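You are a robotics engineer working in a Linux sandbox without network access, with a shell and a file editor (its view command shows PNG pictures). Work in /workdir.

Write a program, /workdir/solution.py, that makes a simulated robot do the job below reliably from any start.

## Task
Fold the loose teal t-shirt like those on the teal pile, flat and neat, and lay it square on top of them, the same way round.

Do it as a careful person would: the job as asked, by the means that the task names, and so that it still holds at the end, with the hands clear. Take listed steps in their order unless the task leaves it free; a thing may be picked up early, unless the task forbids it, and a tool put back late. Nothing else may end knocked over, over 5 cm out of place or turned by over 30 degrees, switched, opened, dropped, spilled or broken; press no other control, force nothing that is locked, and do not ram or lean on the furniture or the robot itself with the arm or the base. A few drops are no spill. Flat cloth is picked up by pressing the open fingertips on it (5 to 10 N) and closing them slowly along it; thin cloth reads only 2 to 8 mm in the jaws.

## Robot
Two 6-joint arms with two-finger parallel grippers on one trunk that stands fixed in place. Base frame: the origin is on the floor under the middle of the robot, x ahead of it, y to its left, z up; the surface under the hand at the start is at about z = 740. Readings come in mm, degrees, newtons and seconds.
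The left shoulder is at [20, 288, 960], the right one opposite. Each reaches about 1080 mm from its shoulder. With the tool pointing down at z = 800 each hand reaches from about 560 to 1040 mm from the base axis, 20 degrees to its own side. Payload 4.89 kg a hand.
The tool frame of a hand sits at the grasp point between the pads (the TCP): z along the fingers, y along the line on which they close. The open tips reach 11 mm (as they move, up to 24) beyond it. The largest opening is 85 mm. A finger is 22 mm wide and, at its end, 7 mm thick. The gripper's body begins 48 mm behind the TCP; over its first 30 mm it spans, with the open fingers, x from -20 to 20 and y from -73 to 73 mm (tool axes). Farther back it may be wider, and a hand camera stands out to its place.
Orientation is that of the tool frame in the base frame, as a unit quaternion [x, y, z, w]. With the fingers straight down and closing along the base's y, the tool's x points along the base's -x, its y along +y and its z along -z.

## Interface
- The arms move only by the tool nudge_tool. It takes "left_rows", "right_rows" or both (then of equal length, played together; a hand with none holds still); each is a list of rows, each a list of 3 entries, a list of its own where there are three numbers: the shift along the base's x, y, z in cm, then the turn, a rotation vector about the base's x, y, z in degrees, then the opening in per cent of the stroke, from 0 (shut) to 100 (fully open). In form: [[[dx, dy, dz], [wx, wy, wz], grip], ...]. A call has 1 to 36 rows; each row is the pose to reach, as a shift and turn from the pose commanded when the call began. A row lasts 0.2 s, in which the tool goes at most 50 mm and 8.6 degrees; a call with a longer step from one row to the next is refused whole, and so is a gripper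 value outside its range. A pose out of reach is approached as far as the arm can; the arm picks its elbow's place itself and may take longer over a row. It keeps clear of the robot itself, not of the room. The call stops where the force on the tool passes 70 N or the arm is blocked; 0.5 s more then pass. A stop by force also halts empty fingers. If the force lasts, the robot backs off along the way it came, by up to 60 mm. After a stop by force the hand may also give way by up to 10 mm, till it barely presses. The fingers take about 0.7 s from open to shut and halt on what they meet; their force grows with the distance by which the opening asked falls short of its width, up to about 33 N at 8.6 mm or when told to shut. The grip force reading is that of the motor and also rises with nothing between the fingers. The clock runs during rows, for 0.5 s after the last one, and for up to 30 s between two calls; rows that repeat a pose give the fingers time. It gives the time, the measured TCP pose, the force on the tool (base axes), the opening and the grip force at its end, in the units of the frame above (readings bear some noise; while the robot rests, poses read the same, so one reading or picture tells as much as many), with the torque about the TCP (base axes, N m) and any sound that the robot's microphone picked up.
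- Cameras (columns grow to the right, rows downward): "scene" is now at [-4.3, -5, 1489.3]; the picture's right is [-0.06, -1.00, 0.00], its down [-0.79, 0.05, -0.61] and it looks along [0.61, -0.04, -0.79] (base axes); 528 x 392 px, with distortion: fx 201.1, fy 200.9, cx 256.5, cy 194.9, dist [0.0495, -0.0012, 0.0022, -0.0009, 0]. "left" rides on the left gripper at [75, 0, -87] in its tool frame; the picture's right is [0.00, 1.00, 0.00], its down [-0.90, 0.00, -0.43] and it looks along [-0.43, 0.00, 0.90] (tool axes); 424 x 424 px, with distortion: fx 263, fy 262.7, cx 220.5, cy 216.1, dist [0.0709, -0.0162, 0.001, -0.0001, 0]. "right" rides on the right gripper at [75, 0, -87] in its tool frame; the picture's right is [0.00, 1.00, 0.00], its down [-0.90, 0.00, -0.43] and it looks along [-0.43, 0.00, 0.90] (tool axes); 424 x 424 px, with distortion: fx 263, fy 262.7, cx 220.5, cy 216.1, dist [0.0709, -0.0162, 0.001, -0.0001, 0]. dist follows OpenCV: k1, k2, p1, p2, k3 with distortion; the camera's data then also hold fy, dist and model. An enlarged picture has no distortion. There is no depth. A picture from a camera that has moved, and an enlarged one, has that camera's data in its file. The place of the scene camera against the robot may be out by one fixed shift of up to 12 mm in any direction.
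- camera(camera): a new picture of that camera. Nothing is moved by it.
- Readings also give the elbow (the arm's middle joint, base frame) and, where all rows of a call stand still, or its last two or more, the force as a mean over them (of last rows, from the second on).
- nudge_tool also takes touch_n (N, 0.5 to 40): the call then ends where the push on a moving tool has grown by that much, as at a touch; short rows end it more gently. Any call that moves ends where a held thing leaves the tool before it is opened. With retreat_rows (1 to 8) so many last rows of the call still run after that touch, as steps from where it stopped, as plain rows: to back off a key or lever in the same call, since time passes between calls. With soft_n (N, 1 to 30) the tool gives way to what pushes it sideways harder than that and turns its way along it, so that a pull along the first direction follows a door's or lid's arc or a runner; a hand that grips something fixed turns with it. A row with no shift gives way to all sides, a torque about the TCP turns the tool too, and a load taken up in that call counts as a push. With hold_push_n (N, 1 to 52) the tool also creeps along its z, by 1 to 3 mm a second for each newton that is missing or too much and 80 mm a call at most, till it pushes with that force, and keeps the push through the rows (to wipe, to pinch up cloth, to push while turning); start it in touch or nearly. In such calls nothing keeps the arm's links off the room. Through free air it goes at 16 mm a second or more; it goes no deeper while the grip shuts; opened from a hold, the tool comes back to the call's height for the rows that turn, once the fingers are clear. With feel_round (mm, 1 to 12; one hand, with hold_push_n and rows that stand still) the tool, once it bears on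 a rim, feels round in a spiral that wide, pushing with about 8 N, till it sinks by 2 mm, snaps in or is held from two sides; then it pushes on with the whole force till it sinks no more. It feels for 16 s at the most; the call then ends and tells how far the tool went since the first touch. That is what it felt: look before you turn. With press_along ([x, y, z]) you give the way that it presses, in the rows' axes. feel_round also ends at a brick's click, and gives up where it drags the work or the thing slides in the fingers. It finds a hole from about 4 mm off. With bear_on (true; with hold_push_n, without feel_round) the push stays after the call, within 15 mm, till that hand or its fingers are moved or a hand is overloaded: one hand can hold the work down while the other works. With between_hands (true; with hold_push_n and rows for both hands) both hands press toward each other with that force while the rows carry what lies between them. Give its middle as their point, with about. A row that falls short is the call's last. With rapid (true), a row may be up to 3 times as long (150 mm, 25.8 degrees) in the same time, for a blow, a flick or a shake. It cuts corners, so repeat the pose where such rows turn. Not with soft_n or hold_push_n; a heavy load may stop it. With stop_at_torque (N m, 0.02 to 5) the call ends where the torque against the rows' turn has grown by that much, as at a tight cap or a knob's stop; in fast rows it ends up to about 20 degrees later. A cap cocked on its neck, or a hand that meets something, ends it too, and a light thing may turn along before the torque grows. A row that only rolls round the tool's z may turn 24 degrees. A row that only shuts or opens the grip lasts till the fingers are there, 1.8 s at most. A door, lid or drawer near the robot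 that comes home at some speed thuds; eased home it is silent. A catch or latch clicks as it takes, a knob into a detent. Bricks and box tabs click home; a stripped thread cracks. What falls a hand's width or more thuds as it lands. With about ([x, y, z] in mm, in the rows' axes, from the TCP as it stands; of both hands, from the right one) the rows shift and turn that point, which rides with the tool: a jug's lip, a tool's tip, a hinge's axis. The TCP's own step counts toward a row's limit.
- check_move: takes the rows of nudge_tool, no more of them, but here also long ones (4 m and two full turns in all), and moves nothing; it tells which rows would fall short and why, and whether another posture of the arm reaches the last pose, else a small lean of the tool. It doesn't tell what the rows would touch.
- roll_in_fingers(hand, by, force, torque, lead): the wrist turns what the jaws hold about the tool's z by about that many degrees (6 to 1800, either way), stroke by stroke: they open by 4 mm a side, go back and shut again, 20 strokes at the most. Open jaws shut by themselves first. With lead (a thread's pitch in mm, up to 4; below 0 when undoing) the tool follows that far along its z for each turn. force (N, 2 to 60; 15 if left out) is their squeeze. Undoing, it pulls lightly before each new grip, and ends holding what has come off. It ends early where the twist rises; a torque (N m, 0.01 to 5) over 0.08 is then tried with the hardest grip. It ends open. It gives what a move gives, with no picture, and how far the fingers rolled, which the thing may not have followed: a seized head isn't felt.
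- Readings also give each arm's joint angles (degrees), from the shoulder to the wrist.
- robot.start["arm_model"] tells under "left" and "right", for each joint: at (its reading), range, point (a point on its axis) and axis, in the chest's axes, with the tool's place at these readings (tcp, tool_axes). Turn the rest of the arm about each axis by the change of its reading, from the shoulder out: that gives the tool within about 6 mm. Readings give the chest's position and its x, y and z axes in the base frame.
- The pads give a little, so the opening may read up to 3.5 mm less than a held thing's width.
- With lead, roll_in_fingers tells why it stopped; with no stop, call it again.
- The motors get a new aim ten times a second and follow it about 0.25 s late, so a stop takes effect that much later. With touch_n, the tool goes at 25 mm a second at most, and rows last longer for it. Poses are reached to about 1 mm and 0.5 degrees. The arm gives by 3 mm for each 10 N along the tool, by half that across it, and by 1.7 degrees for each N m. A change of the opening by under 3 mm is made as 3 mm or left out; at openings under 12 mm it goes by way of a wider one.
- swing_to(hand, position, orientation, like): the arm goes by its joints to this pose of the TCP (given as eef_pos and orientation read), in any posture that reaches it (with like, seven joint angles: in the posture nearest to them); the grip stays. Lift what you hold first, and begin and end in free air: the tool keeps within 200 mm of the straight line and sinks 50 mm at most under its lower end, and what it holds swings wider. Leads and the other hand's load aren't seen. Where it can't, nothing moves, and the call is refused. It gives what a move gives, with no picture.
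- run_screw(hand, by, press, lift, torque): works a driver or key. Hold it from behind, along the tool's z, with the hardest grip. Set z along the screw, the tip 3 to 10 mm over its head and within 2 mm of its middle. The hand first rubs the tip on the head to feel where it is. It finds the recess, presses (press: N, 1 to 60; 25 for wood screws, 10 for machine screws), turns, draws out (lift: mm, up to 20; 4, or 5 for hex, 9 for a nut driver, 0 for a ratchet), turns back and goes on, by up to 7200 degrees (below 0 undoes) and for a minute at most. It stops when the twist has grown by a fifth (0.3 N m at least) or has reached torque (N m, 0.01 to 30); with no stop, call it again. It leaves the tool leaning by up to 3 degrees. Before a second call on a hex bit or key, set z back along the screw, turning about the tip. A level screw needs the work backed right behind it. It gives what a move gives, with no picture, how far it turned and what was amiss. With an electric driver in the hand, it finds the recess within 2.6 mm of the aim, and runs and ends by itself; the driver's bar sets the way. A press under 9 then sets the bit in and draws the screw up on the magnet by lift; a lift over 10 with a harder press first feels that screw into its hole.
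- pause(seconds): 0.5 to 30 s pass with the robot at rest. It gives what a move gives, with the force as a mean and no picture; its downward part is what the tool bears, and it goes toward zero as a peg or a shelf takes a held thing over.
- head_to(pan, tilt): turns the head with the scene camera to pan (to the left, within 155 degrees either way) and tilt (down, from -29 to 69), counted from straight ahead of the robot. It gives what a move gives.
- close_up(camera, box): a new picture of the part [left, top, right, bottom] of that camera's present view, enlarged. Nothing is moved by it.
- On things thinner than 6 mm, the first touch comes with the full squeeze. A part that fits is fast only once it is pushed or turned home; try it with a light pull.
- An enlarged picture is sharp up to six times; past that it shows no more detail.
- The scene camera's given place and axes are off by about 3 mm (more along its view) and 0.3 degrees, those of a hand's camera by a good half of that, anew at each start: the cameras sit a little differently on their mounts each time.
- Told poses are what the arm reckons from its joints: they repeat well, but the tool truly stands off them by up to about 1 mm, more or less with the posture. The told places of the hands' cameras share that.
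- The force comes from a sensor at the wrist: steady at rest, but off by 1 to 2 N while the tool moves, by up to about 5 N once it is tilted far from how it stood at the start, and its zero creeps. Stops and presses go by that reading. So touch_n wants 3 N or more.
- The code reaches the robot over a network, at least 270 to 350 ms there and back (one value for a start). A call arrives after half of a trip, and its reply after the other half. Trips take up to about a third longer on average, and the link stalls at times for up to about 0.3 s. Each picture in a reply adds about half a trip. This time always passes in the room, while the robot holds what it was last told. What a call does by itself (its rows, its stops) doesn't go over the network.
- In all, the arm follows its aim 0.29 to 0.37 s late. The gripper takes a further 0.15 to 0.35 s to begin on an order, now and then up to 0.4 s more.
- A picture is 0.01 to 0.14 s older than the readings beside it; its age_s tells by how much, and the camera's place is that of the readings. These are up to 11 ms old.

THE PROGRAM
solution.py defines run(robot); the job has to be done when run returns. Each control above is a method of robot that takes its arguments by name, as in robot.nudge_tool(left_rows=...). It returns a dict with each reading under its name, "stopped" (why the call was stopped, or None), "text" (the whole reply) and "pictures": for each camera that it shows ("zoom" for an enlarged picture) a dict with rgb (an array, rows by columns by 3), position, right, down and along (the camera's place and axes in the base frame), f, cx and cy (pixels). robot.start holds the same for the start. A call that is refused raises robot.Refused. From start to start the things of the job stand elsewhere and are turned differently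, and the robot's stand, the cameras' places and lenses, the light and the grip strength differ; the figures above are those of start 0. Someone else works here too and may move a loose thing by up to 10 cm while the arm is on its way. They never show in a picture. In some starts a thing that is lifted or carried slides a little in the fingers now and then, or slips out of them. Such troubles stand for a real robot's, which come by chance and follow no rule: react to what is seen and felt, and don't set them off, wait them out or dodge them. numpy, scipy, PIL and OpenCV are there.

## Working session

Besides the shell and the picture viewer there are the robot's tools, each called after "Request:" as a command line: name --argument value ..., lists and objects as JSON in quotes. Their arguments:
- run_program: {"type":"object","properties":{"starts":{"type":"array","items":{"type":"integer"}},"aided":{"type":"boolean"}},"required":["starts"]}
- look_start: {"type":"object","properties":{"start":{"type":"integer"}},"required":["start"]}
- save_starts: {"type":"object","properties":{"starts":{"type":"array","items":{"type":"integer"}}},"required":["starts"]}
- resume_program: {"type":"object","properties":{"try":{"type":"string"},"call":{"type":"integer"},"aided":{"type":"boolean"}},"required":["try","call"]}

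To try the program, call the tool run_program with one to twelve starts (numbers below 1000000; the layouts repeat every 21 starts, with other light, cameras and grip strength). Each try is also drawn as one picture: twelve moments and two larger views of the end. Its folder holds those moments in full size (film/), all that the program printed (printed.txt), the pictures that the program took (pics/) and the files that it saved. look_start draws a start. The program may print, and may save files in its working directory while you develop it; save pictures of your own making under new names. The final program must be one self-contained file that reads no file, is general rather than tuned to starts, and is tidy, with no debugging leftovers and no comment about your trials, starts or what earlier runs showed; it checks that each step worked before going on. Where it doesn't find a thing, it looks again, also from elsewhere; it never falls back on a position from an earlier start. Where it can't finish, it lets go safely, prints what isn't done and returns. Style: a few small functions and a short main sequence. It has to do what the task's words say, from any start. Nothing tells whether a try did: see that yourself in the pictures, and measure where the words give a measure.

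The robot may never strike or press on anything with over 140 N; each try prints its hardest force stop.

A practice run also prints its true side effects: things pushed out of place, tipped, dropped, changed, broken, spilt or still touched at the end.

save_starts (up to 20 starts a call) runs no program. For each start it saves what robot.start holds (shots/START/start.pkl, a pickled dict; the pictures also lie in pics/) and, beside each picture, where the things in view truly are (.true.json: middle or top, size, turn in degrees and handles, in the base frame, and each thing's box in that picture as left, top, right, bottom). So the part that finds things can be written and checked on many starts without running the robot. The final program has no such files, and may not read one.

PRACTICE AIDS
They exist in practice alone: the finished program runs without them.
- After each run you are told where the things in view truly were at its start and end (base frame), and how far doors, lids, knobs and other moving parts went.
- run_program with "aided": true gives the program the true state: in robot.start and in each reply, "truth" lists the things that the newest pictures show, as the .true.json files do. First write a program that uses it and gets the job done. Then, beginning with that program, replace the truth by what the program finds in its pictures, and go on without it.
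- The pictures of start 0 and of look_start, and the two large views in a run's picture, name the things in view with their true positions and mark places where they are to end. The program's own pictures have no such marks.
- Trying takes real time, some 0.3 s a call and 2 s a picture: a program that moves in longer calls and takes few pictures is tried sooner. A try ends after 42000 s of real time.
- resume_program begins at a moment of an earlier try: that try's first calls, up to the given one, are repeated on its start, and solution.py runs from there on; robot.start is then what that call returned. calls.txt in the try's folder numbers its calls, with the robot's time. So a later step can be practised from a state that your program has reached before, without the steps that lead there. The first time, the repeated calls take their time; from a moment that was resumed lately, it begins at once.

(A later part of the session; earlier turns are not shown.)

View /tmp/a.png

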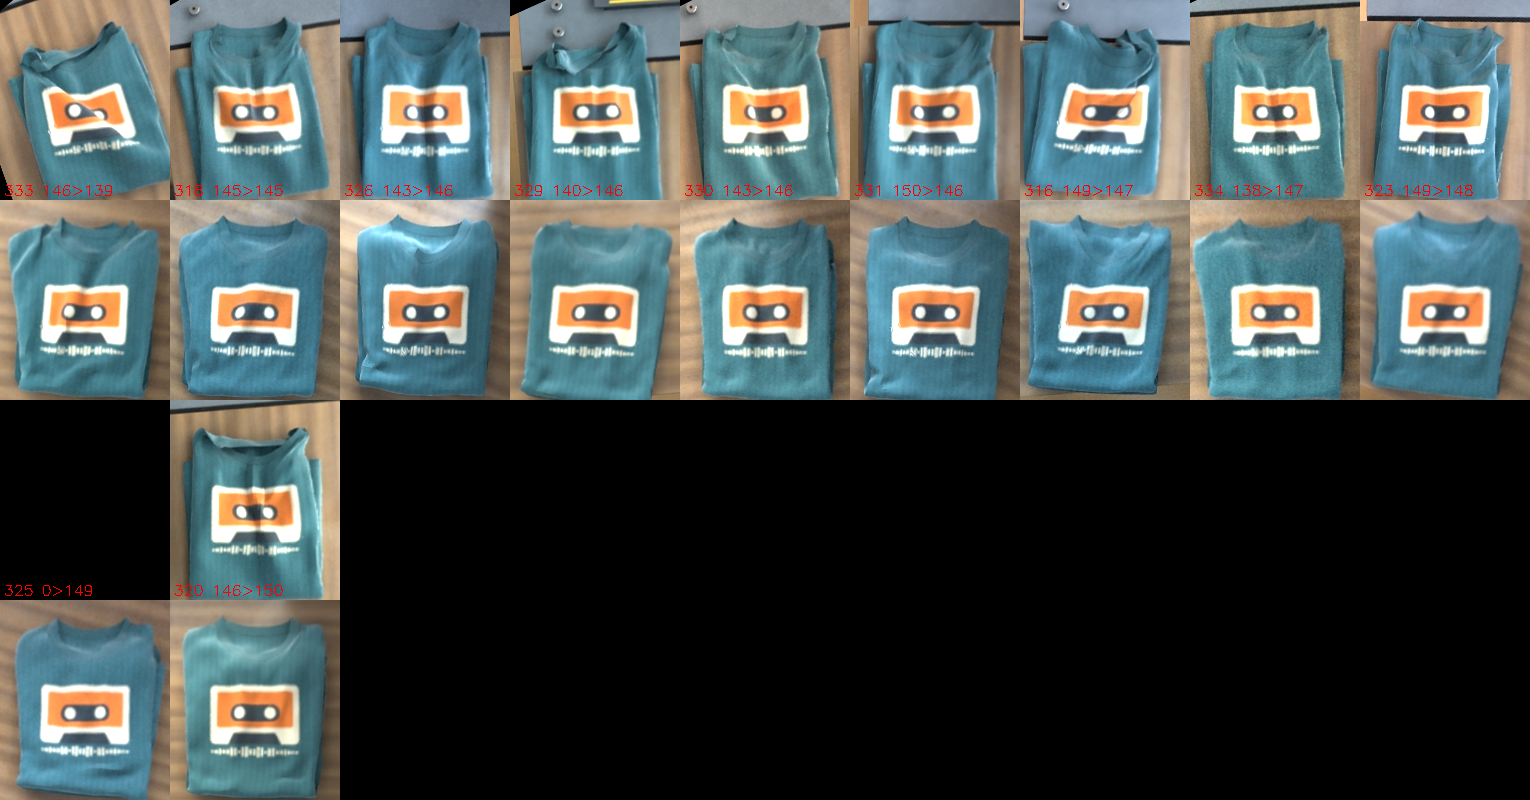

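```bash
cd /workdir/dev; python t16.py 013 014 015 020 > /tmp/t16.txt 2>&1; python - <<'E'
import re,numpy as np,geo,cv2
np.set_printoptions(precision=2,suppress=True,linewidth=200)
R=[]
for l in open('/tmp/t16.txt'):
    if ' W [' not in l: print(l[:100]); continue
    g=lambda p:np.array(re.search(p,l)[1].replace(',',' ').split(),float)
    W=g(r'W \[(.*?)\]'); T=g(r'table \[(.*?)\]'); S=g(r'strip \[(.*?)\]'); H=g(r'half jaws \[(.*?)\]'); J=g(r'\] jaws \[(.*?)\]'); O=g(r'off \[(.*?)\]'); P=g(r'-> \[(.*?)\]'); SW=g(r'sw \[(.*?)\]')
    if not O.any(): continue
    R.append([int(l[:3]),W[2:].mean(),T.mean(),S[:2].mean(),S[3],H[0],H[1],J[0],J[1],O[0],O[1],O[2],P[0],SW[0],SW[1]])
R=np.array(R); N='n W table strip0 strip3 hl hr jl jr off0 off1 offa p0 further tilt'.split()
for i,n in enumerate(N): print(n,round(np.corrcoef(R[:,1],R[:,i])[0,1],2),R[:,i].mean().round(1),R[:,i].std().round(1))
for r in R[np.argsort(R[:,9])]: print(r)
E
```

```text
n -0.06 294.1 24.9
W 1.0 289.9 10.3
table 0.4 273.3 5.1
strip0 0.29 243.8 7.1
strip3 0.39 254.9 5.6
hl -0.08 4.1 1.2
hr -0.07 4.5 0.8
jl 0.05 8.2 0.6
jr -0.15 8.9 1.0
off0 -0.6 9.3 7.9
off1 0.11 0.2 8.5
offa 0.26 -2.4 5.0
p0 -0.31 11.1 8.0
further -0.39 19.8 13.1
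tilt 0.4 31.3 10.6
[303.   308.5  271.67 236.   246.     2.3    2.9    7.5    8.8  -10.     8.     6.    -3.    24.    37.  ]
[304.  298.5 281.  252.5 262.    2.9   3.9   7.5   8.3  -6.   -6.   -1.    4.   23.   30. ]
[264.   307.5  276.33 250.   262.     3.2    4.4    8.8    8.    -3.     3.    -2.     2.    26.    42.  ]
[316.   290.   274.33 238.5  251.     2.     4.4    9.2    8.4   -3.   -20.     2.     7.    19.    37.  ]
[274.   290.   274.67 249.5  261.     2.9    5.1    6.7    7.    -1.   -13.     6.    12.    23.    30.  ]
[291.  301.5 280.  248.5 267.    6.5   4.9   7.6   8.1   1.    6.    1.   14.    1.   31. ]
[255.   291.5  277.33 247.5  255.     4.9    3.8    8.4    8.4    1.   -11.    -5.     1.     4.    31.  ]
[263.   277.   273.67 250.5  258.     4.4    4.     8.7    9.1    2.     7.    -3.     2.    23.    36.  ]
[253.   307.   284.67 259.   268.     3.3    5.     7.6    7.6    3.     1.     3.    23.    22.    36.  ]
[318.   296.5  268.67 234.   250.     3.1    4.4    9.7    9.7    5.    -2.    -8.    10.     4.    31.  ]
[333.   300.   270.33 231.   250.     5.     5.     8.2    8.9    5.    13.   -15.     1.     1.    30.  ]
[306.   300.   277.33 249.   258.     3.9    4.8    8.7    8.7    6.     4.    -2.     3.    20.    36.  ]
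[294.   280.5  272.67 234.5  253.     4.5    4.5    8.    11.5    6.    -5.     1.     1.    18.    36.  ]
[323.   296.5  261.33 234.   243.     3.2    3.2    8.8    9.2    7.    -5.     3.     5.    20.    36.  ]
[257.   293.   276.33 250.5  260.     3.6    5.5    8.     8.4    9.    -2.     1.     6.    18.    36.  ]
[260.   300.   277.33 249.   260.     3.2    3.2    8.5    7.5    9.     9.     3.    16.    29.    36.  ]
[334.   301.   275.67 247.   253.     3.5    4.5    8.     9.2    9.     6.    -1.    12.    20.    36.  ]
[326.   285.   272.67 242.5  253.     3.2    4.3    7.9    8.3   10.     2.    -2.     3.    29.    31.  ]
[298.   304.5  274.33 248.5  257.     4.8    4.8    8.8    9.6   10.    -6.    -3.     7.     0.    37.  ]
[288.  293.5 270.  241.5 255.    5.6   4.8   8.4  11.6  10.    2.   -3.   11.   20.   36. ]
[252.   292.5  274.33 245.   257.     5.2    5.6    7.2    8.8   11.     7.    -1.     9.    10.    42.  ]
[320.  287.  274.  241.5 258.    3.5   5.1   8.1   8.9  11.    1.   -1.   17.   22.   30. ]
[296.   295.   277.33 250.   261.     4.8    5.3    8.4    8.1   11.   -14.    -8.     8.    10.    24.  ]
[289.  282.5 273.  246.5 255.    3.2   3.5   8.5  10.5  11.   -1.   -1.    6.   29.   36. ]
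[330.  282.  276.  237.5 253.    4.2   4.6   8.    7.6  12.    2.   -5.   13.   20.   30. ]
[275.   277.   259.67 238.   243.     6.7    4.3    8.7    9.3   12.    21.    -2.    20.    10.    25.  ]
[307.   273.   274.33 244.   251.     4.     4.4    6.8    8.5   12.   -11.    -3.    12.    28.    36.  ]
[267.   277.5  260.67 226.5  245.     3.6    2.8    7.6    8.8   15.    13.     4.     7.     6.    41.  ]
[272.   292.5  274.67 253.5  260.     3.6    4.3    7.6    8.2   15.    14.     2.    15.    11.    30.  ]
[295.   278.   273.67 250.5  256.     3.5    4.1    9.2    8.1   16.    -8.    -8.    15.    19.    37.  ]
[269.   278.5  274.67 243.5  253.     4.3    4.8    7.9    8.4   16.    -5.   -14.     7.    52.     0.  ]
[301.  278.  265.  230.  250.    4.1   3.6   8.    8.   16.   -5.   -3.   27.   23.   36. ]
[331.  287.5 273.  247.5 255.    3.7   5.9   8.7   9.3  19.   -2.    1.   20.   20.   36. ]
[293.  289.  271.  239.5 255.    6.    4.4   8.1   9.6  19.   -7.   -4.   23.    1.   30. ]
[287.   296.   274.67 244.5  254.     7.2    5.5    8.4   10.1   19.    11.    -9.    20.    21.    36.  ]
[311.  274.5 267.  243.  251.    4.3   5.2   8.4   8.1  21.    0.   -9.   28.   58.   -6. ]
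[290.  274.  277.  244.5 253.    3.5   6.8   8.1  10.   23.   -1.  -11.   12.   52.    0. ]
[329.  279.  274.  243.5 255.    4.1   4.9   8.4  10.   24.    2.    0.   27.   18.   36. ]
```

```bash
cd /workdir/dev && wc -l core.py && cat core.py
```

```text
1312 core.py
"""Unfold the loose t-shirt, fold it like those on the pile and lay it on top of them.

Lengths are in mm and angles in degrees, in the robot's base frame. A hand's pose is the
vector [x, y, z, lean toward x, lean toward y, yaw, opening].
"""
from collections import namedtuple
from contextlib import suppress
from functools import partial
from itertools import product

import cv2
import numpy as np
from scipy import ndimage
from scipy.spatial import cKDTree
from scipy.spatial.transform import Rotation

SIDE = {"left": 1, "right": -1}
OTHER = {"left": "right", "right": "left"}
DOWN = Rotation.from_quat([0, 1, 0, 0])
STROKE = 85.0
GRIP_DEPTH = 18.0
EMPTY = 1.0
TABLE_Z = 740.0
PILE_Z, STACK_Z = TABLE_Z + 37, TABLE_Z + 57
CELL = 2.5
ATTEMPTS, PATIENCE = 8, 750

# The shirt's pattern: (along, across), along counted from the collar toward the hem.
LENGTH, HALF_BODY = 700.0, 232.0
CUFF = np.array([190.0, 365.0])
HALF_OUTLINE = np.array([[30, 0], [26, 45], [12, 77], [26, 91], [69, 210], CUFF, [309, 283], [289, 240], [LENGTH, HALF_BODY]])
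OUTLINE = np.vstack([HALF_OUTLINE, HALF_OUTLINE[:0:-1] * [1, -1]])
FOLD, CROSS_FOLD = 129.0, 399.0
SHOULDER_HOLD, HEM_HOLD, CORNER_HOLD = np.array([[53, 126], [LENGTH - 19, 150], [LENGTH - 16, HALF_BODY - 25]])
HANG = CUFF[1] + FOLD + 52

# A folded shirt: (along, across), along counted from its middle toward the collar.
HALF_FOLDED = np.array([[153, 0], [155, 45], [168, 72], [152, 90], [146, 138], [-179, 138]])
FOLDED = np.vstack([HALF_FOLDED, HALF_FOLDED[:0:-1] * [1, -1]])
PILE_SIZE, PRINT_WIDTH = np.array([372.0, 286.0]), 178.0
HOLD_SPAN, HOLD_DEPTH = 146.0, 20.0
CARRY_Z, RELEASE_Z = PILE_Z + 369, PILE_Z + 26

Table = namedtuple("Table", "near far right left")


class Trouble(Exception):
    """A step did not work."""


class Slip(Trouble):
    """The cloth left a hand."""


def trace(*what, **data):
    pass


# ---------------------------------------------------------------- plane geometry

def unit(angle):
    return np.array([np.cos(np.radians(angle)), np.sin(np.radians(angle))])


def bearing(vector):
    return np.degrees(np.arctan2(vector[1], vector[0]))


def wrap(angle, period=360):
    return (angle + period / 2) % period - period / 2


def box(start, end, width):
    return np.array([[start, -width / 2], [end, -width / 2], [end, width / 2], [start, width / 2]])


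class Frame(namedtuple("Frame", "origin angle")):
    """A place and direction on the table."""

    @property
    def axes(self):
        return np.array([unit(self.angle), unit(self.angle + 90)])

    def world(self, points):
        return np.asarray(points) @ self.axes + self.origin

    def local(self, points):
        return (np.asarray(points) - self.origin) @ self.axes.T

    def moved(self, to, turn=0):
        return Frame(self.world(to), self.angle + turn)


def distance(frame, other):
    return np.linalg.norm(frame.origin - other.origin)


# ---------------------------------------------------------------- arm model

def pose(xy, z, lean=(0, 0), yaw=0, opening=0):
    return np.array([xy[0], xy[1], z, lean[0], lean[1], yaw, opening], float)


def rotation(poses):
    zero = np.zeros_like(poses[..., 0])
    lean = Rotation.from_rotvec(np.stack([poses[..., 4], -poses[..., 3], zero], -1), degrees=True)
    return lean * Rotation.from_rotvec(np.stack([zero, zero, poses[..., 5]], -1), degrees=True) * DOWN


def shoulder(hand):
    return np.array([60.0, 420.0 * SIDE[hand], 960.0])


def arm_shape(hand, poses):
    """For each pose: whether the joints reach it, and spheres (middles, radii) that cover the arm."""
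    side, base, up = SIDE[hand], shoulder(hand), np.array([0, 0, 1.0])
    tcp, gap = poses[:, :3], poses[:, 6:] / 2
    tx, ty, tz = np.moveaxis(rotation(poses).as_matrix(), -1, 0)
    wrist = tcp - 242 * tz
    out = wrist - base
    radius = np.hypot(out[:, 0], out[:, 1])
    heading = np.arctan2(out[:, 1], out[:, 0]) + side * np.arcsin(131 / np.maximum(radius, 131))
    ahead = np.stack([np.cos(heading), np.sin(heading), 0 * heading], -1)
    inward = side * np.cross(ahead, up)
    link = side * np.cross(inward, tz)
    bend = np.linalg.norm(link, axis=1)
    link /= np.maximum(bend, 1e-6)[:, None]
    forward, rise = ((out - 100 * link) * ahead).sum(1), (out - 100 * link)[:, 2]
    span = np.hypot(forward, rise)
    pitch = np.arctan2(forward, rise) - np.arccos(np.clip((span ** 2 + 425 ** 2 - 392 ** 2) / (850 * span), -1, 1))
    elbow = base + 425 * (np.sin(pitch)[:, None] * ahead + np.cos(pitch)[:, None] * up)
    roll = np.degrees(np.arctan2(-(ty * link).sum(1), -(tx * link).sum(1)))
    unwound = abs(roll - poses[:, 5] + np.degrees(heading)) < 120
    reached = (radius > 190) & (span > 170) & (span < 800) & (bend > 0.35) & (abs(roll) < 168) & unwound
    knuckle = wrist - 100 * link
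    parts = [(base - 100 * up + 0 * tcp, base + 10 * up, 70, 3), (base + 60 * inward, base + 165 * inward, 74, 3),
             (base + 138 * inward, elbow + 138 * inward, 58, 11), (elbow, elbow + 165 * inward, 74, 4),
             (elbow, knuckle - 127 * inward, 48, 11), (knuckle - 145 * inward, knuckle, 50, 5),
             (knuckle - 25 * link, wrist, 50, 4), (wrist - 28 * tz, tcp - 90 * tz, 47, 6),
             (tcp - 97 * tz + 45 * tx, tcp - 100 * tz + 81 * tx, 24, 2)]
    for finger in (ty, -ty):
        parts += [(tcp - 70 * tz + (40 + 0.35 * gap) * finger, tcp - 38 * tz + (16 + gap) * finger, 21, 3),
                  (tcp - 20 * tz + (6 + gap) * finger, tcp + (8 - gap / 4) * tz + (4 + gap) * finger, 14, 3)]
    middles = [a + (b - a) * t for a, b, _, count in parts for t in np.linspace(0, 1, count)]
    return reached, np.stack(middles, 1), np.array([r for _, _, r, count in parts for _ in range(count)], float)


def least_gap(middles, radii, others, other_radii):
    square = (middles ** 2).sum(-1)[:, :, None] + (others ** 2).sum(-1)[:, None] - 2 * middles @ others.transpose(0, 2, 1)
    return (np.sqrt(np.maximum(square, 0)) - radii[:, None] - other_radii).min((1, 2))


def allowed(hand, poses, table):
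    """Which poses the arm reaches while clear of the table and of what stands around it."""
    reached, middles, radii = arm_shape(hand, poses)
    x, y, z = np.moveaxis(middles, -1, 0)
    over_table = (x + radii > table.near) & (radii > 22) & (radii < 60)
    hits = over_table & (z - radii < TABLE_Z + 18)
    hits |= over_table & (y + radii > table.left + 110) & (z - radii < np.where(x > table.near + 380, 1060, 810))
    hits |= (y - radii < table.right + 12) | (x + radii > table.far - 15)
    hits |= (np.hypot(x + 30, y) < radii + 110) | ((x - radii < 205) & (z - radii < 790))
    return reached & ~hits.any(1) & (least_gap(middles[:, :12], radii[:12], middles[:, 32:], radii[32:]) > 35)


def arm_gap(hand, poses, other_pose):
    """For each pose, the free distance to the other arm."""
    return least_gap(*arm_shape(hand, poses)[1:], *arm_shape(OTHER[hand], other_pose[None])[1:])


LEANS = np.array([tilt * unit(way) for tilt in range(6, 98, 6) for way in range(0, 360, 20)])


def leaned(hand, wanted, table, other_pose=None, beyond=0):
    """The pose with the least extra lean that brings the TCP, or a point beyond it, to the place; or None."""
    for extra in (np.zeros((1, 2)), LEANS[:72], LEANS[72:]):
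        poses = np.tile(wanted, (len(extra), 1))
        poses[:, 3:5] += extra
        poses[:, :3] -= rotation(poses).apply([0, 0, beyond])
        poses = poses[allowed(hand, poses, table)]
        if len(poses) and other_pose is not None:
            poses = poses[arm_gap(hand, poses, other_pose) > 25]
        if len(poses):
            return poses[0]
    return None


def grip_point(hand_pose):
    return hand_pose[:3] + rotation(hand_pose).apply([0, 0, GRIP_DEPTH])


def steps_between(start, goal, speed):
    """Rows of poses that lead both hands in a straight line from their start to their goal."""
    count = int(np.ceil(max(max(np.linalg.norm((goal[h] - start[h])[:3]) / (0.2 * speed), np.linalg.norm((goal[h] - start[h])[3:6]) / 8,
                                np.degrees((rotation(goal[h]) * rotation(start[h]).inv()).magnitude()) / 7.5, 1) for h in SIDE)))
    return [{h: start[h] + (goal[h] - start[h]) * i / count for h in SIDE} for i in range(1, count + 1)]


def tip_reach(opening):
    """How far the fingertips stand beyond the TCP."""
    return 24 - 57 * (1 - np.sqrt(1 - (max(opening / 2 - 5, 0) / 57) ** 2))


# ---------------------------------------------------------------- robot

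class Rig:
    """The robot, moved by absolute poses, with what it knows of the table and of where the pile is and belongs."""

    def __init__(self, robot):
        self.robot = robot
        self.readings = dict(robot.start)
        self.holding = set()
        self.poses = {hand: pose((0, 0), 0, opening=self.width(hand)) for hand in SIDE}
        self.note(robot.start)
        self.table = find_table(Sight(robot.start["pictures"]["scene"], self.poses))
        self.pile = self.home = self.pile_under_shirt = None
        self.carried = False

    def width(self, hand):
        return self.readings[hand + "_gripper_width"]

    def note(self, reply):
        self.readings.update(reply)
        for hand, old in self.poses.items():
            turn = Rotation.from_quat(self.readings[hand + "_orientation"])
            along = turn.apply([0, 0, 1])
            lean = np.degrees(np.arccos(np.clip(-along[2], -1, 1))) * unit(bearing(along))
            place = self.readings[hand + "_eef_pos"]
            new = pose(place, place[2], lean, old[5], old[6])
            new[5] -= (rotation(new).inv() * turn).as_rotvec(degrees=True)[2]
            self.poses[hand] = new

    def shifted(self, hand, by=(0, 0, 0), opening=None):
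        new = self.poses[hand].copy()
        new[:3] += by
        new[6] = new[6] if opening is None else opening
        return new

    def plan(self, legs, speed):
        """Rows of poses along straight legs, leaning the tools where the arms need it."""
        rows, now = [], dict(self.poses)
        for leg in legs:
            start, goal = dict(now), {**now, **leg}
            for hand in leg:
                goal[hand] = self.fitted(hand, goal[hand])
            pieces = int(max(np.linalg.norm((goal[h] - start[h])[:3]) for h in leg) // 130) + 1
            for piece in range(1, pieces + 1):
                stop = {h: start[h] + (goal[h] - start[h]) * piece / pieces for h in SIDE}
                for hand in leg:
                    stop[hand] = self.fitted(hand, stop[hand], stop[OTHER[hand]])
                rows += steps_between(now, stop, speed)
                now = stop
        return rows

    def fitted(self, hand, wanted, other_pose=None, beyond=0):
        found = leaned(hand, wanted, self.table, other_pose, beyond)
        if found is None and other_pose is not None:
            found = leaned(hand, wanted, self.table, None, beyond)
        if found is None:
            raise Trouble(f"the {hand} hand cannot reach {wanted[:3].round()}")
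        return found

    def send(self, rows, hands, **options):
        """Send up to 36 rows of absolute poses to the arms; gives why they were stopped, if they were."""
        for hand in hands:
            now, path = self.poses[hand], np.array([row[hand] for row in rows])
            turns = (rotation(path) * rotation(now).inv()).as_rotvec(degrees=True)
            options[hand + "_rows"] = [[((p[:3] - now[:3]) / 10).tolist(), turn.tolist(), float(np.clip(100 * p[6] / STROKE, 0, 100))]
                                       for p, turn in zip(path, turns)]
        reply = self.robot.nudge_tool(**options)
        self.poses.update({hand: rows[-1][hand] for hand in hands})
        self.note(reply)
        trace("play", rig=self, reply=reply)
        stopped = reply["stopped"] or ""
        slipped = "left the tool" in stopped
        lost = {hand for hand in self.holding if self.width(hand) < (1.4 if slipped and hand + " hand" in stopped else EMPTY)}
        self.holding -= lost
        if lost:
            raise Slip(f"the cloth slipped from the {' and '.join(sorted(lost))} hand")
        return "" if slipped else stopped

    def play(self, rows, hands):
        """Go through any number of rows, passing over a few that fall short on the way."""
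        skips = 0
        while rows:
            batch, rows = rows[:36], rows[36:]
            stopped = self.send(batch, hands)
            errors = [max(np.linalg.norm((self.poses[h] - row[h])[:6]) for h in hands) for row in batch]
            if errors[-1] > 15:
                rows, skips = batch[np.argmin(errors) + 1:] + rows, skips + 1
                if stopped or not rows or skips > 6:
                    raise Trouble(f"a move was cut short ({stopped or 'out of reach'})")
                rows = steps_between(self.poses, rows[0], 235) + rows[1:]

    def move(self, *legs, speed=235, rest=0):
        """Go through legs, each a dict of goal poses by hand, and then rest for some rows."""
        rows = self.plan(legs, speed)
        self.play(rows + rows[-1:] * rest, [h for h in SIDE if any(h in leg for leg in legs)])

    def feel(self, leg, force):
        """Go slowly along a short leg till the push or pull has grown by a force."""
        self.send(self.plan([leg], 25)[:36], list(leg), touch_n=force)

    def shut(self, hands, press=None, least=EMPTY):
        """Close the fingers on cloth, pressing them on the table meanwhile if asked."""
        shares = (1, 0) if press else (0,)
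        rows = [{h: self.shifted(h, opening=self.poses[h][6] * share) for h in hands} for share in shares]
        self.send(rows, hands, **({"hold_push_n": press, "press_along": [0, 0, -1]} if press else {}))
        self.holding |= {hand for hand in hands if self.width(hand) >= least}
        return self.holding >= set(hands)

    def picture(self, camera):
        picture = self.robot.camera(camera=camera)["pictures"][camera]
        return Sight(picture, self.poses)


# ---------------------------------------------------------------- seeing

def project(picture, points):
    """Pixel columns and rows of points; far outside the picture for those behind the camera."""
    axes = np.array([picture["right"], picture["down"], picture["along"]], np.float32)
    x, y, depth = np.moveaxis((np.float32(points) - np.float32(picture["position"])) @ axes.T, -1, 0)
    x, y = x / np.maximum(depth, 1), y / np.maximum(depth, 1)
    k1, k2, p1, p2, _ = (float(k) for k in picture.get("dist", np.zeros(5)))
    r2 = np.minimum(x * x + y * y, 4)
    scale = 1 + k1 * r2 + k2 * r2 * r2
    column = picture["f"] * (x * scale + 2 * p1 * x * y + p2 * (r2 + 2 * x * x)) + picture["cx"]
    row = picture.get("fy", picture["f"]) * (y * scale + p1 * (r2 + 2 * y * y) + 2 * p2 * x * y) + picture["cy"]
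    return np.float32(np.where(depth > 1, column, -99)), np.float32(row)


def robot_mask(picture, poses):
    """The pixels that the arms may cover."""
    height, width = picture["rgb"].shape[:2]
< truncated lines 336-1013 >
    # The bend takes up some of the upper half, so that half is made the longer for it.
    collar_right = frame.axes[0, 1] > 0
    line = Frame(frame.world([CROSS_FOLD + (22 if collar_right else -22), 0]), frame.angle + 180 * collar_right)
    trace("strip", np.array([sides_at(plan, frame, a) for a in range(80, 700, 100)]).T.round().tolist())
    end = np.mean([ends_of_line(plan, line, across)[1] for across in (-105, 105)]) - 22
    corners = line.world([[end, across] for across in sides_at(plan, line, end - 30) + [30, -30]])
    places = min((dict(zip(SIDE, order)) for order in (corners, corners[::-1])),
                 key=lambda places: max(np.linalg.norm(p - way * line.axes[0] - shoulder(hand)[:2])
                                        for hand, p in places.items() for way in (0, 2 * end - 100)))
    drag = max(0, line.origin[1] + end - min(rig.table.left + 50, 550))
    trace("half", line, end, drag)
    held = pinch_places(rig, places, 2.5, yaw=line.angle + 90, opening=54, surface=TABLE_Z + 4, slack=90,
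                        toe=-6 * line.axes[0], over=line)
    if held and turn_over(rig, line, arch=0.8, short=75, drop=30, height=32, drag=drag, stretch=10):
        return Frame(line.world([drag, 0]), line.angle + 180)
    return None


def fold_up(rig, frame):
    """Look at the laid-out shirt and make the fold that is due, till it is a packet.

    Gives the last fold's frame and the bearing in which the print will face when the packet hangs by that fold.
    """
    for _ in range(7):
        plan = look_at_shirt(rig, frame)
        strip, amiss = fit_sides(plan, frame, both=True)
        if amiss < 35:
            frame, fold = strip, fold_in_half(rig, plan, strip)
            if fold:
                return fold, wrap(frame.angle)
            continue
        frame, amiss = fit_sides(plan, frame, both=False)
        face_up = area((plan.spots("orange", 0.42) | plan.spots("cream")) & plan.cloth) > 4
        if amiss > (120 if face_up else 50):
            break
        if face_up:
            frame = lay_again(rig, plan, frame)
        else:
            fold_far_side(rig, plan, frame)
    raise Trouble("the shirt would not lie flat")


# ---------------------------------------------------------------- stacking

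def pile_in_sight(rig, sight):
    """The pile's frame, told by its outline or, once the shirt lies on it, by that shirt's print; or None."""
    if not rig.pile_under_shirt:
        return find_pile(Plan([sight], rig.table, PILE_Z), rig.pile)
    shirt = print_near(Plan([sight], rig.table, STACK_Z), rig.pile, 160)
    trace("under", shirt, shirt and shirt.moved(*rig.pile_under_shirt))
    return shirt and shirt.moved(*rig.pile_under_shirt)


def look_at_pile(rig, first):
    """Look for the pile near where it should be and note its place; tell whether it was seen."""
    for shift in ([-20, 0], [-80, 50], [40, 50]):
        rig.move(*first, {**parked("left"), "right": viewpoint("right", rig.pile.origin + shift)})
        seen, first = pile_in_sight(rig, rig.picture("right")), []
        if seen:
            rig.pile = seen
            return True
    return False


def push_path(table, pile, axis, shift):
    """The right hand's poses for sliding the pile along one of its axes with the open fingers, or None."""
    way = pile.angle + 90 * axis + 180 * (shift < 0)
    face, travel = pile.origin - unit(way) * PILE_SIZE[axis] / 2, abs(shift)
    for gap, tilt, yaw in product((34, 18), range(8, -41, -4), sorted((wrap(way), wrap(way + 180)), key=abs)):
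        size = 11 * abs(unit(tilt)).sum()
        stops = (-gap, 120), (-gap, 50), (-gap, 5), (travel, 5), (travel - 30, 5), (travel - 30, 120)
        path = np.array([pose(face + unit(way) * (along - size), TABLE_Z + size + height, tilt * unit(way), yaw, STROKE)
                         for along, height in stops])
        if allowed("right", path, table).all():
            return [{"right": p} for p in path]
    return None


def slide_pile(rig, goal, axes):
    """Slide the pile to a goal, along one of its axes at a time, looking at it after each push."""
    for axis in axes + axes:
        pile = Frame(rig.pile.origin, goal.angle)
        shift = pile.local(goal.origin)[axis]
        path = abs(shift) > 20 and push_path(rig.table, pile, axis, shift)
        if path:
            trace("push", axis, shift)
            rig.move({**path[0], **parked("left")}, path[1])
            rig.feel(path[2], 12)
            beside = rig.poses["right"][2] < path[2]["right"][2] + 12
            if beside:
                rig.move(path[3], speed=110)
                rig.pile = pile.moved(shift * np.eye(2)[axis])
            look_at_pile(rig, path[4:] if beside else path[:1])
    if distance(rig.pile, goal) > 35:
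        raise Trouble("the pile could not be slid into place")


def fold_holds(rig, frame, z, span=HOLD_SPAN, tilts=None, twists=None):
    """Poses that hold the fold with its middle at a frame's origin and the print facing along the frame."""
    poses = {}
    for hand, side in SIDE.items():
        xy = frame.world([0, side * span / 2])
        heading = bearing(xy - shoulder(hand)[:2]) + 12 * side
        yaw = np.clip(frame.angle + (twists[hand] if twists else -90 * side), heading - 160, heading + 160)
        lean = -side * (tilts[hand] if tilts else 0) * frame.axes[1]
        poses[hand] = rig.fitted(hand, pose(xy, z, lean, yaw), poses.get(OTHER[hand]), GRIP_DEPTH)
    return poses


def laying_frames(pile, offset=(0, 0), swing=0):
    """Where the fold is held as the collar touches the pile, and where it is let go."""
    return pile.moved([190, swing - offset[1] / 2 - 7]), pile.moved([HOLD_DEPTH - 163 - min(offset[0], 10) / 2, 0])


def can_lay(rig, pile):
    try:
        for frame, z in zip(laying_frames(pile), (CARRY_Z, RELEASE_Z)):
            fold_holds(rig, frame, z)
    except Trouble:
        return False
    return True


def working_place(rig, fold):
    """The nearest place at which both hands reach the whole pile and from which it can be slid back.

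    The pile may overhang the table's front edge a little and keeps a gap from the packet; tighter if nothing else is left.
    """
    shifts = sorted(product((0, *range(30, 331, 15)), (0, *range(30, 421, 15))), key=lambda s: sum(s) + 70 * np.count_nonzero(s))
    for (overhang, gap), (nearer, left) in product(((30, 45), (60, 35), (100, 25)), shifts):
        corner, goal = rig.pile.moved([0, left]), rig.pile.moved([-nearer, left])
        outline = goal.world(FOLDED)
        pushes = [(rig.pile, 1, left), (corner, 0, -nearer), (goal, 0, nearer), (corner, 1, -left)]
        if (outline[:, 0].min() > rig.table.near - overhang and (not left or fold.local(outline)[:, 0].max() < -gap)
                and can_lay(rig, Frame(goal.origin + [15, -20], goal.angle))
                and all(push_path(rig.table, *push) for push in pushes if push[2])):
            return goal
    raise Trouble("the pile is out of both hands' reach")


def bring_pile_near(rig, fold):
    """Let the packet go, note where the pile belongs and, if need be, slide it into both hands' reach."""
    if not look_at_pile(rig, [let_go(rig, SIDE)]):
        raise Trouble("the pile is not in sight")
    rig.home = rig.home or rig.pile
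    slide_pile(rig, working_place(rig, fold), (1, 0))


def return_pile(rig):
    if rig.home:
        slide_pile(rig, rig.home, (0, 1))


def look_at_packet(rig, fold):
    """Look at the folded shirt and make sure that it is neat; gives what is seen and the fold's frame."""
    plan = shirt_plan(rig, look(rig, {"left": fold.world([100, 0])}, 1150, [parked("right")]), 10)
    outline, edge = box(0, 320, 2 * FOLD + 16), plan.edge()
    fold = plan.fit(outline, fold, (60, 40, 25))
    fold = plan.fit(outline, fold, (25, 15, 10, 8), edge[fold.local(edge)[:, 0] < 220])
    trace("packet", fold, plan.misfit(fold.world(outline), 45), plan=plan, outline=fold.world(outline), truth=True)
    if plan.misfit(fold.world(outline), 45) > 40:
        raise Trouble("the shirt did not fold neatly")
    trace("extent", np.array([ends_of_line(plan, fold, a) for a in (-72, 0, 72)]).T.round().tolist(),
          np.array([sides_at(plan, fold, a) for a in (30, 130, 230)]).T.round().tolist())
    return plan, fold


def inward_tilts(poses, frame):
    """How far each tool that holds the fold leans toward its middle."""
    return {hand: -side * poses[hand][3:5] @ frame.axes[1] for hand, side in SIDE.items()}


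def take_packet(rig, fold, facing):
    """Pinch the packet's fold, leaning the tools as they will lean over the pile; gives how far its print is off."""
    needed = inward_tilts(fold_holds(rig, laying_frames(rig.pile)[0], CARRY_Z), rig.pile)
    tilts = {hand: np.clip(tilt, 0, 36) for hand, tilt in needed.items()}
    yaws = {hand: facing - 90 * side for hand, side in SIDE.items()}
    for _ in range(2):
        plan, fold = look_at_packet(rig, fold)
        middle = np.mean([sides_at(plan, fold, along) for along in (40, 80)])
        places = [fold.world([ends_of_line(plan, fold, across)[0] + HOLD_DEPTH, across])
                  for across in (middle - HOLD_SPAN / 2, middle + HOLD_SPAN / 2)]
        places.sort(key=lambda place: -place @ unit(facing + 90))
        if pinch_places(rig, dict(zip(SIDE, places)), 3.0, yaw=yaws, tilt=tilts, opening=2 * HOLD_DEPTH + 24,
                        surface=TABLE_Z + 7, slack=20, flips=(0,), toe=6 * fold.axes[0]):
            due = fold.moved([188, middle])
            seen = print_near(Plan(plan.sights, rig.table, TABLE_Z + 30), due, 45) or due
            trace("print", due.local(seen.origin), wrap(seen.angle - due.angle))
            return due.local(seen.origin)
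    raise Trouble("the folded shirt could not be pinched")


def pile_has_moved(rig):
    """Look past the hanging shirt at the pile's print and note it if someone has moved the pile."""
    seen = print_near(Plan([rig.picture("right")], rig.table, PILE_Z), rig.pile, 130)
    trace("over", seen and (rig.pile.local(seen.origin), wrap(seen.angle - rig.pile.angle)), shoot=["scene"], rig=rig, truth=True)
    if not seen or distance(seen, rig.pile) < 25:
        return False
    rig.home = Frame(rig.home.origin + seen.origin - rig.pile.origin, seen.angle)
    rig.pile = seen
    return True


def lay_on_pile(rig, facing, offset):
    """Lift the shirt by its pinched fold, bring it over the pile's collar end and lay it down toward the robot."""
    points = np.array([grip_point(rig.poses[hand])[:2] for hand in SIDE])
    start, span = Frame(points.mean(0), facing), np.linalg.norm(points[0] - points[1]) + 3
    tilts, twists = inward_tilts(rig.poses, start), {hand: rig.poses[hand][5] - facing for hand in SIDE}

    def between(first, last, share, z):
        frame = Frame(*(a + (b - a) * share for a, b in zip(first, last)))
        return fold_holds(rig, frame, z, span, tilts, twists)

    # Where the left tool has to lean further than it did as it pinched, the hanging shirt swings to the right.
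    further = inward_tilts(between(*laying_frames(rig.pile), 0, CARRY_Z), rig.pile)["left"] - tilts["left"]
    swing = 0.6 * np.clip(further, 0, 26)
    trace("swing", further, tilts)
    top, end = laying_frames(rig.pile, offset, swing)
    rig.carried = True
    rig.move(raised(rig.poses, 30), *[between(start, top, share, CARRY_Z) for share in np.linspace(0, 1, 6)], speed=190, rest=3)
    if pile_has_moved(rig):
        top, end = laying_frames(rig.pile, offset, swing)
        rig.move(between(top, end, 0, CARRY_Z), speed=120, rest=3)
    descent = (0, CARRY_Z - 35), (0.5, (CARRY_Z + RELEASE_Z) / 2 - 12), (1, RELEASE_Z)
    rig.move(*[between(top, end, share, z) for share, z in descent], speed=160)
    trace("down", truth=True)


def check_stack(rig):
    """Let the shirt go and make sure that it lies smooth and square on the pile, print up, with nothing sticking out."""
    pile = rig.pile
    sights = look(rig, {"right": pile.origin - [20, 0]}, first=[let_go(rig, SIDE), parked("left")])
    top, rim = Plan(sights, rig.table, STACK_Z), Plan(sights, rig.table, PILE_Z + 4)
    shirt, cloth = print_near(top, pile, 45), pile.local(rim.places(largest(rim.cloth)))
    trace("stacked", [(pile.local(p.origin), wrap(p.angle - pile.angle)) for p in find_prints(top)], cloth.min(0), cloth.max(0),
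          shirt and print_width(top, shirt), plan=rim, outline=pile.world(FOLDED), truth=True, shoot=["scene"], rig=rig)
    rig.pile_under_shirt = shirt and Frame(shirt.local(pile.origin), pile.angle - shirt.angle)
    if not shirt or abs(wrap(shirt.angle - pile.angle)) > 12:
        raise Trouble("the shirt does not lie square on the pile")
    if (abs(cloth) > PILE_SIZE / 2 + 22).any() or (np.ptp(cloth, axis=0) > PILE_SIZE + 25).any():
        raise Trouble("the shirt sticks out over the pile")
    if print_width(top, shirt) < PRINT_WIDTH - 18:
        raise Trouble("the shirt has a pleat")


# ---------------------------------------------------------------- the job

def put_down(rig):
    """Lower what the hands hold onto the free part of the table, let it go and draw the hands back."""
    held, rig.holding = rig.holding, set()
    if held:
        x, y = front_line(rig.table) + 250, min(free_middle(rig), rig.table.left - 170)
        over = {hand: pose((x, y + 130 * SIDE[hand] * (len(held) - 1)), 1200) for hand in held}
        with suppress(Trouble, rig.robot.Refused):
            rig.move(lifted(rig, SIDE, 1000), {**parked(*SIDE), **over}, raised(over, -380))
    rig.move(let_go(rig, SIDE, STROKE))
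    rig.move(lifted(rig, SIDE, 950), parked(*SIDE))


def open_out(rig):
    """Pick the shirt up and lay it out, going on from one hand whenever the other loses it; gives its frame."""
    pick_up(rig)
    for _ in range(4):
        if len(rig.holding) == 1:
            with suppress(Slip):
                hem_hand, depth = hold_diagonally(rig, *rig.holding)
                if take_shoulder(rig, hem_hand, depth) and take_hem(rig, hem_hand, lay_away(rig, hem_hand)):
                    return lay_out(rig, hem_hand)
    raise Trouble("the shirt could not be spread out")


def fold_and_stack(rig):
    fold, facing = fold_up(rig, open_out(rig))
    bring_pile_near(rig, fold)
    lay_on_pile(rig, facing, take_packet(rig, fold, facing))
    check_stack(rig)


def succeeds(step, rig):
    try:
        step(rig)
    except (Trouble, rig.robot.Refused) as trouble:
        trace("TROUBLE", trouble)
        print("Trouble:", trouble)
        return False
    return True


def run(robot):
    rig = Rig(robot)
    for _ in range(ATTEMPTS):
        stacked = succeeds(fold_and_stack, rig)
        if not stacked:
            succeeds(put_down, rig)
        returned = succeeds(return_pile, rig)
        if stacked or rig.readings["clock"] > PATIENCE:
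            break
    if not stacked:
        print("Not done: the shirt does not lie neatly folded on the pile.")
    if not returned:
        print("Not done: the pile is not back in its place.")
```

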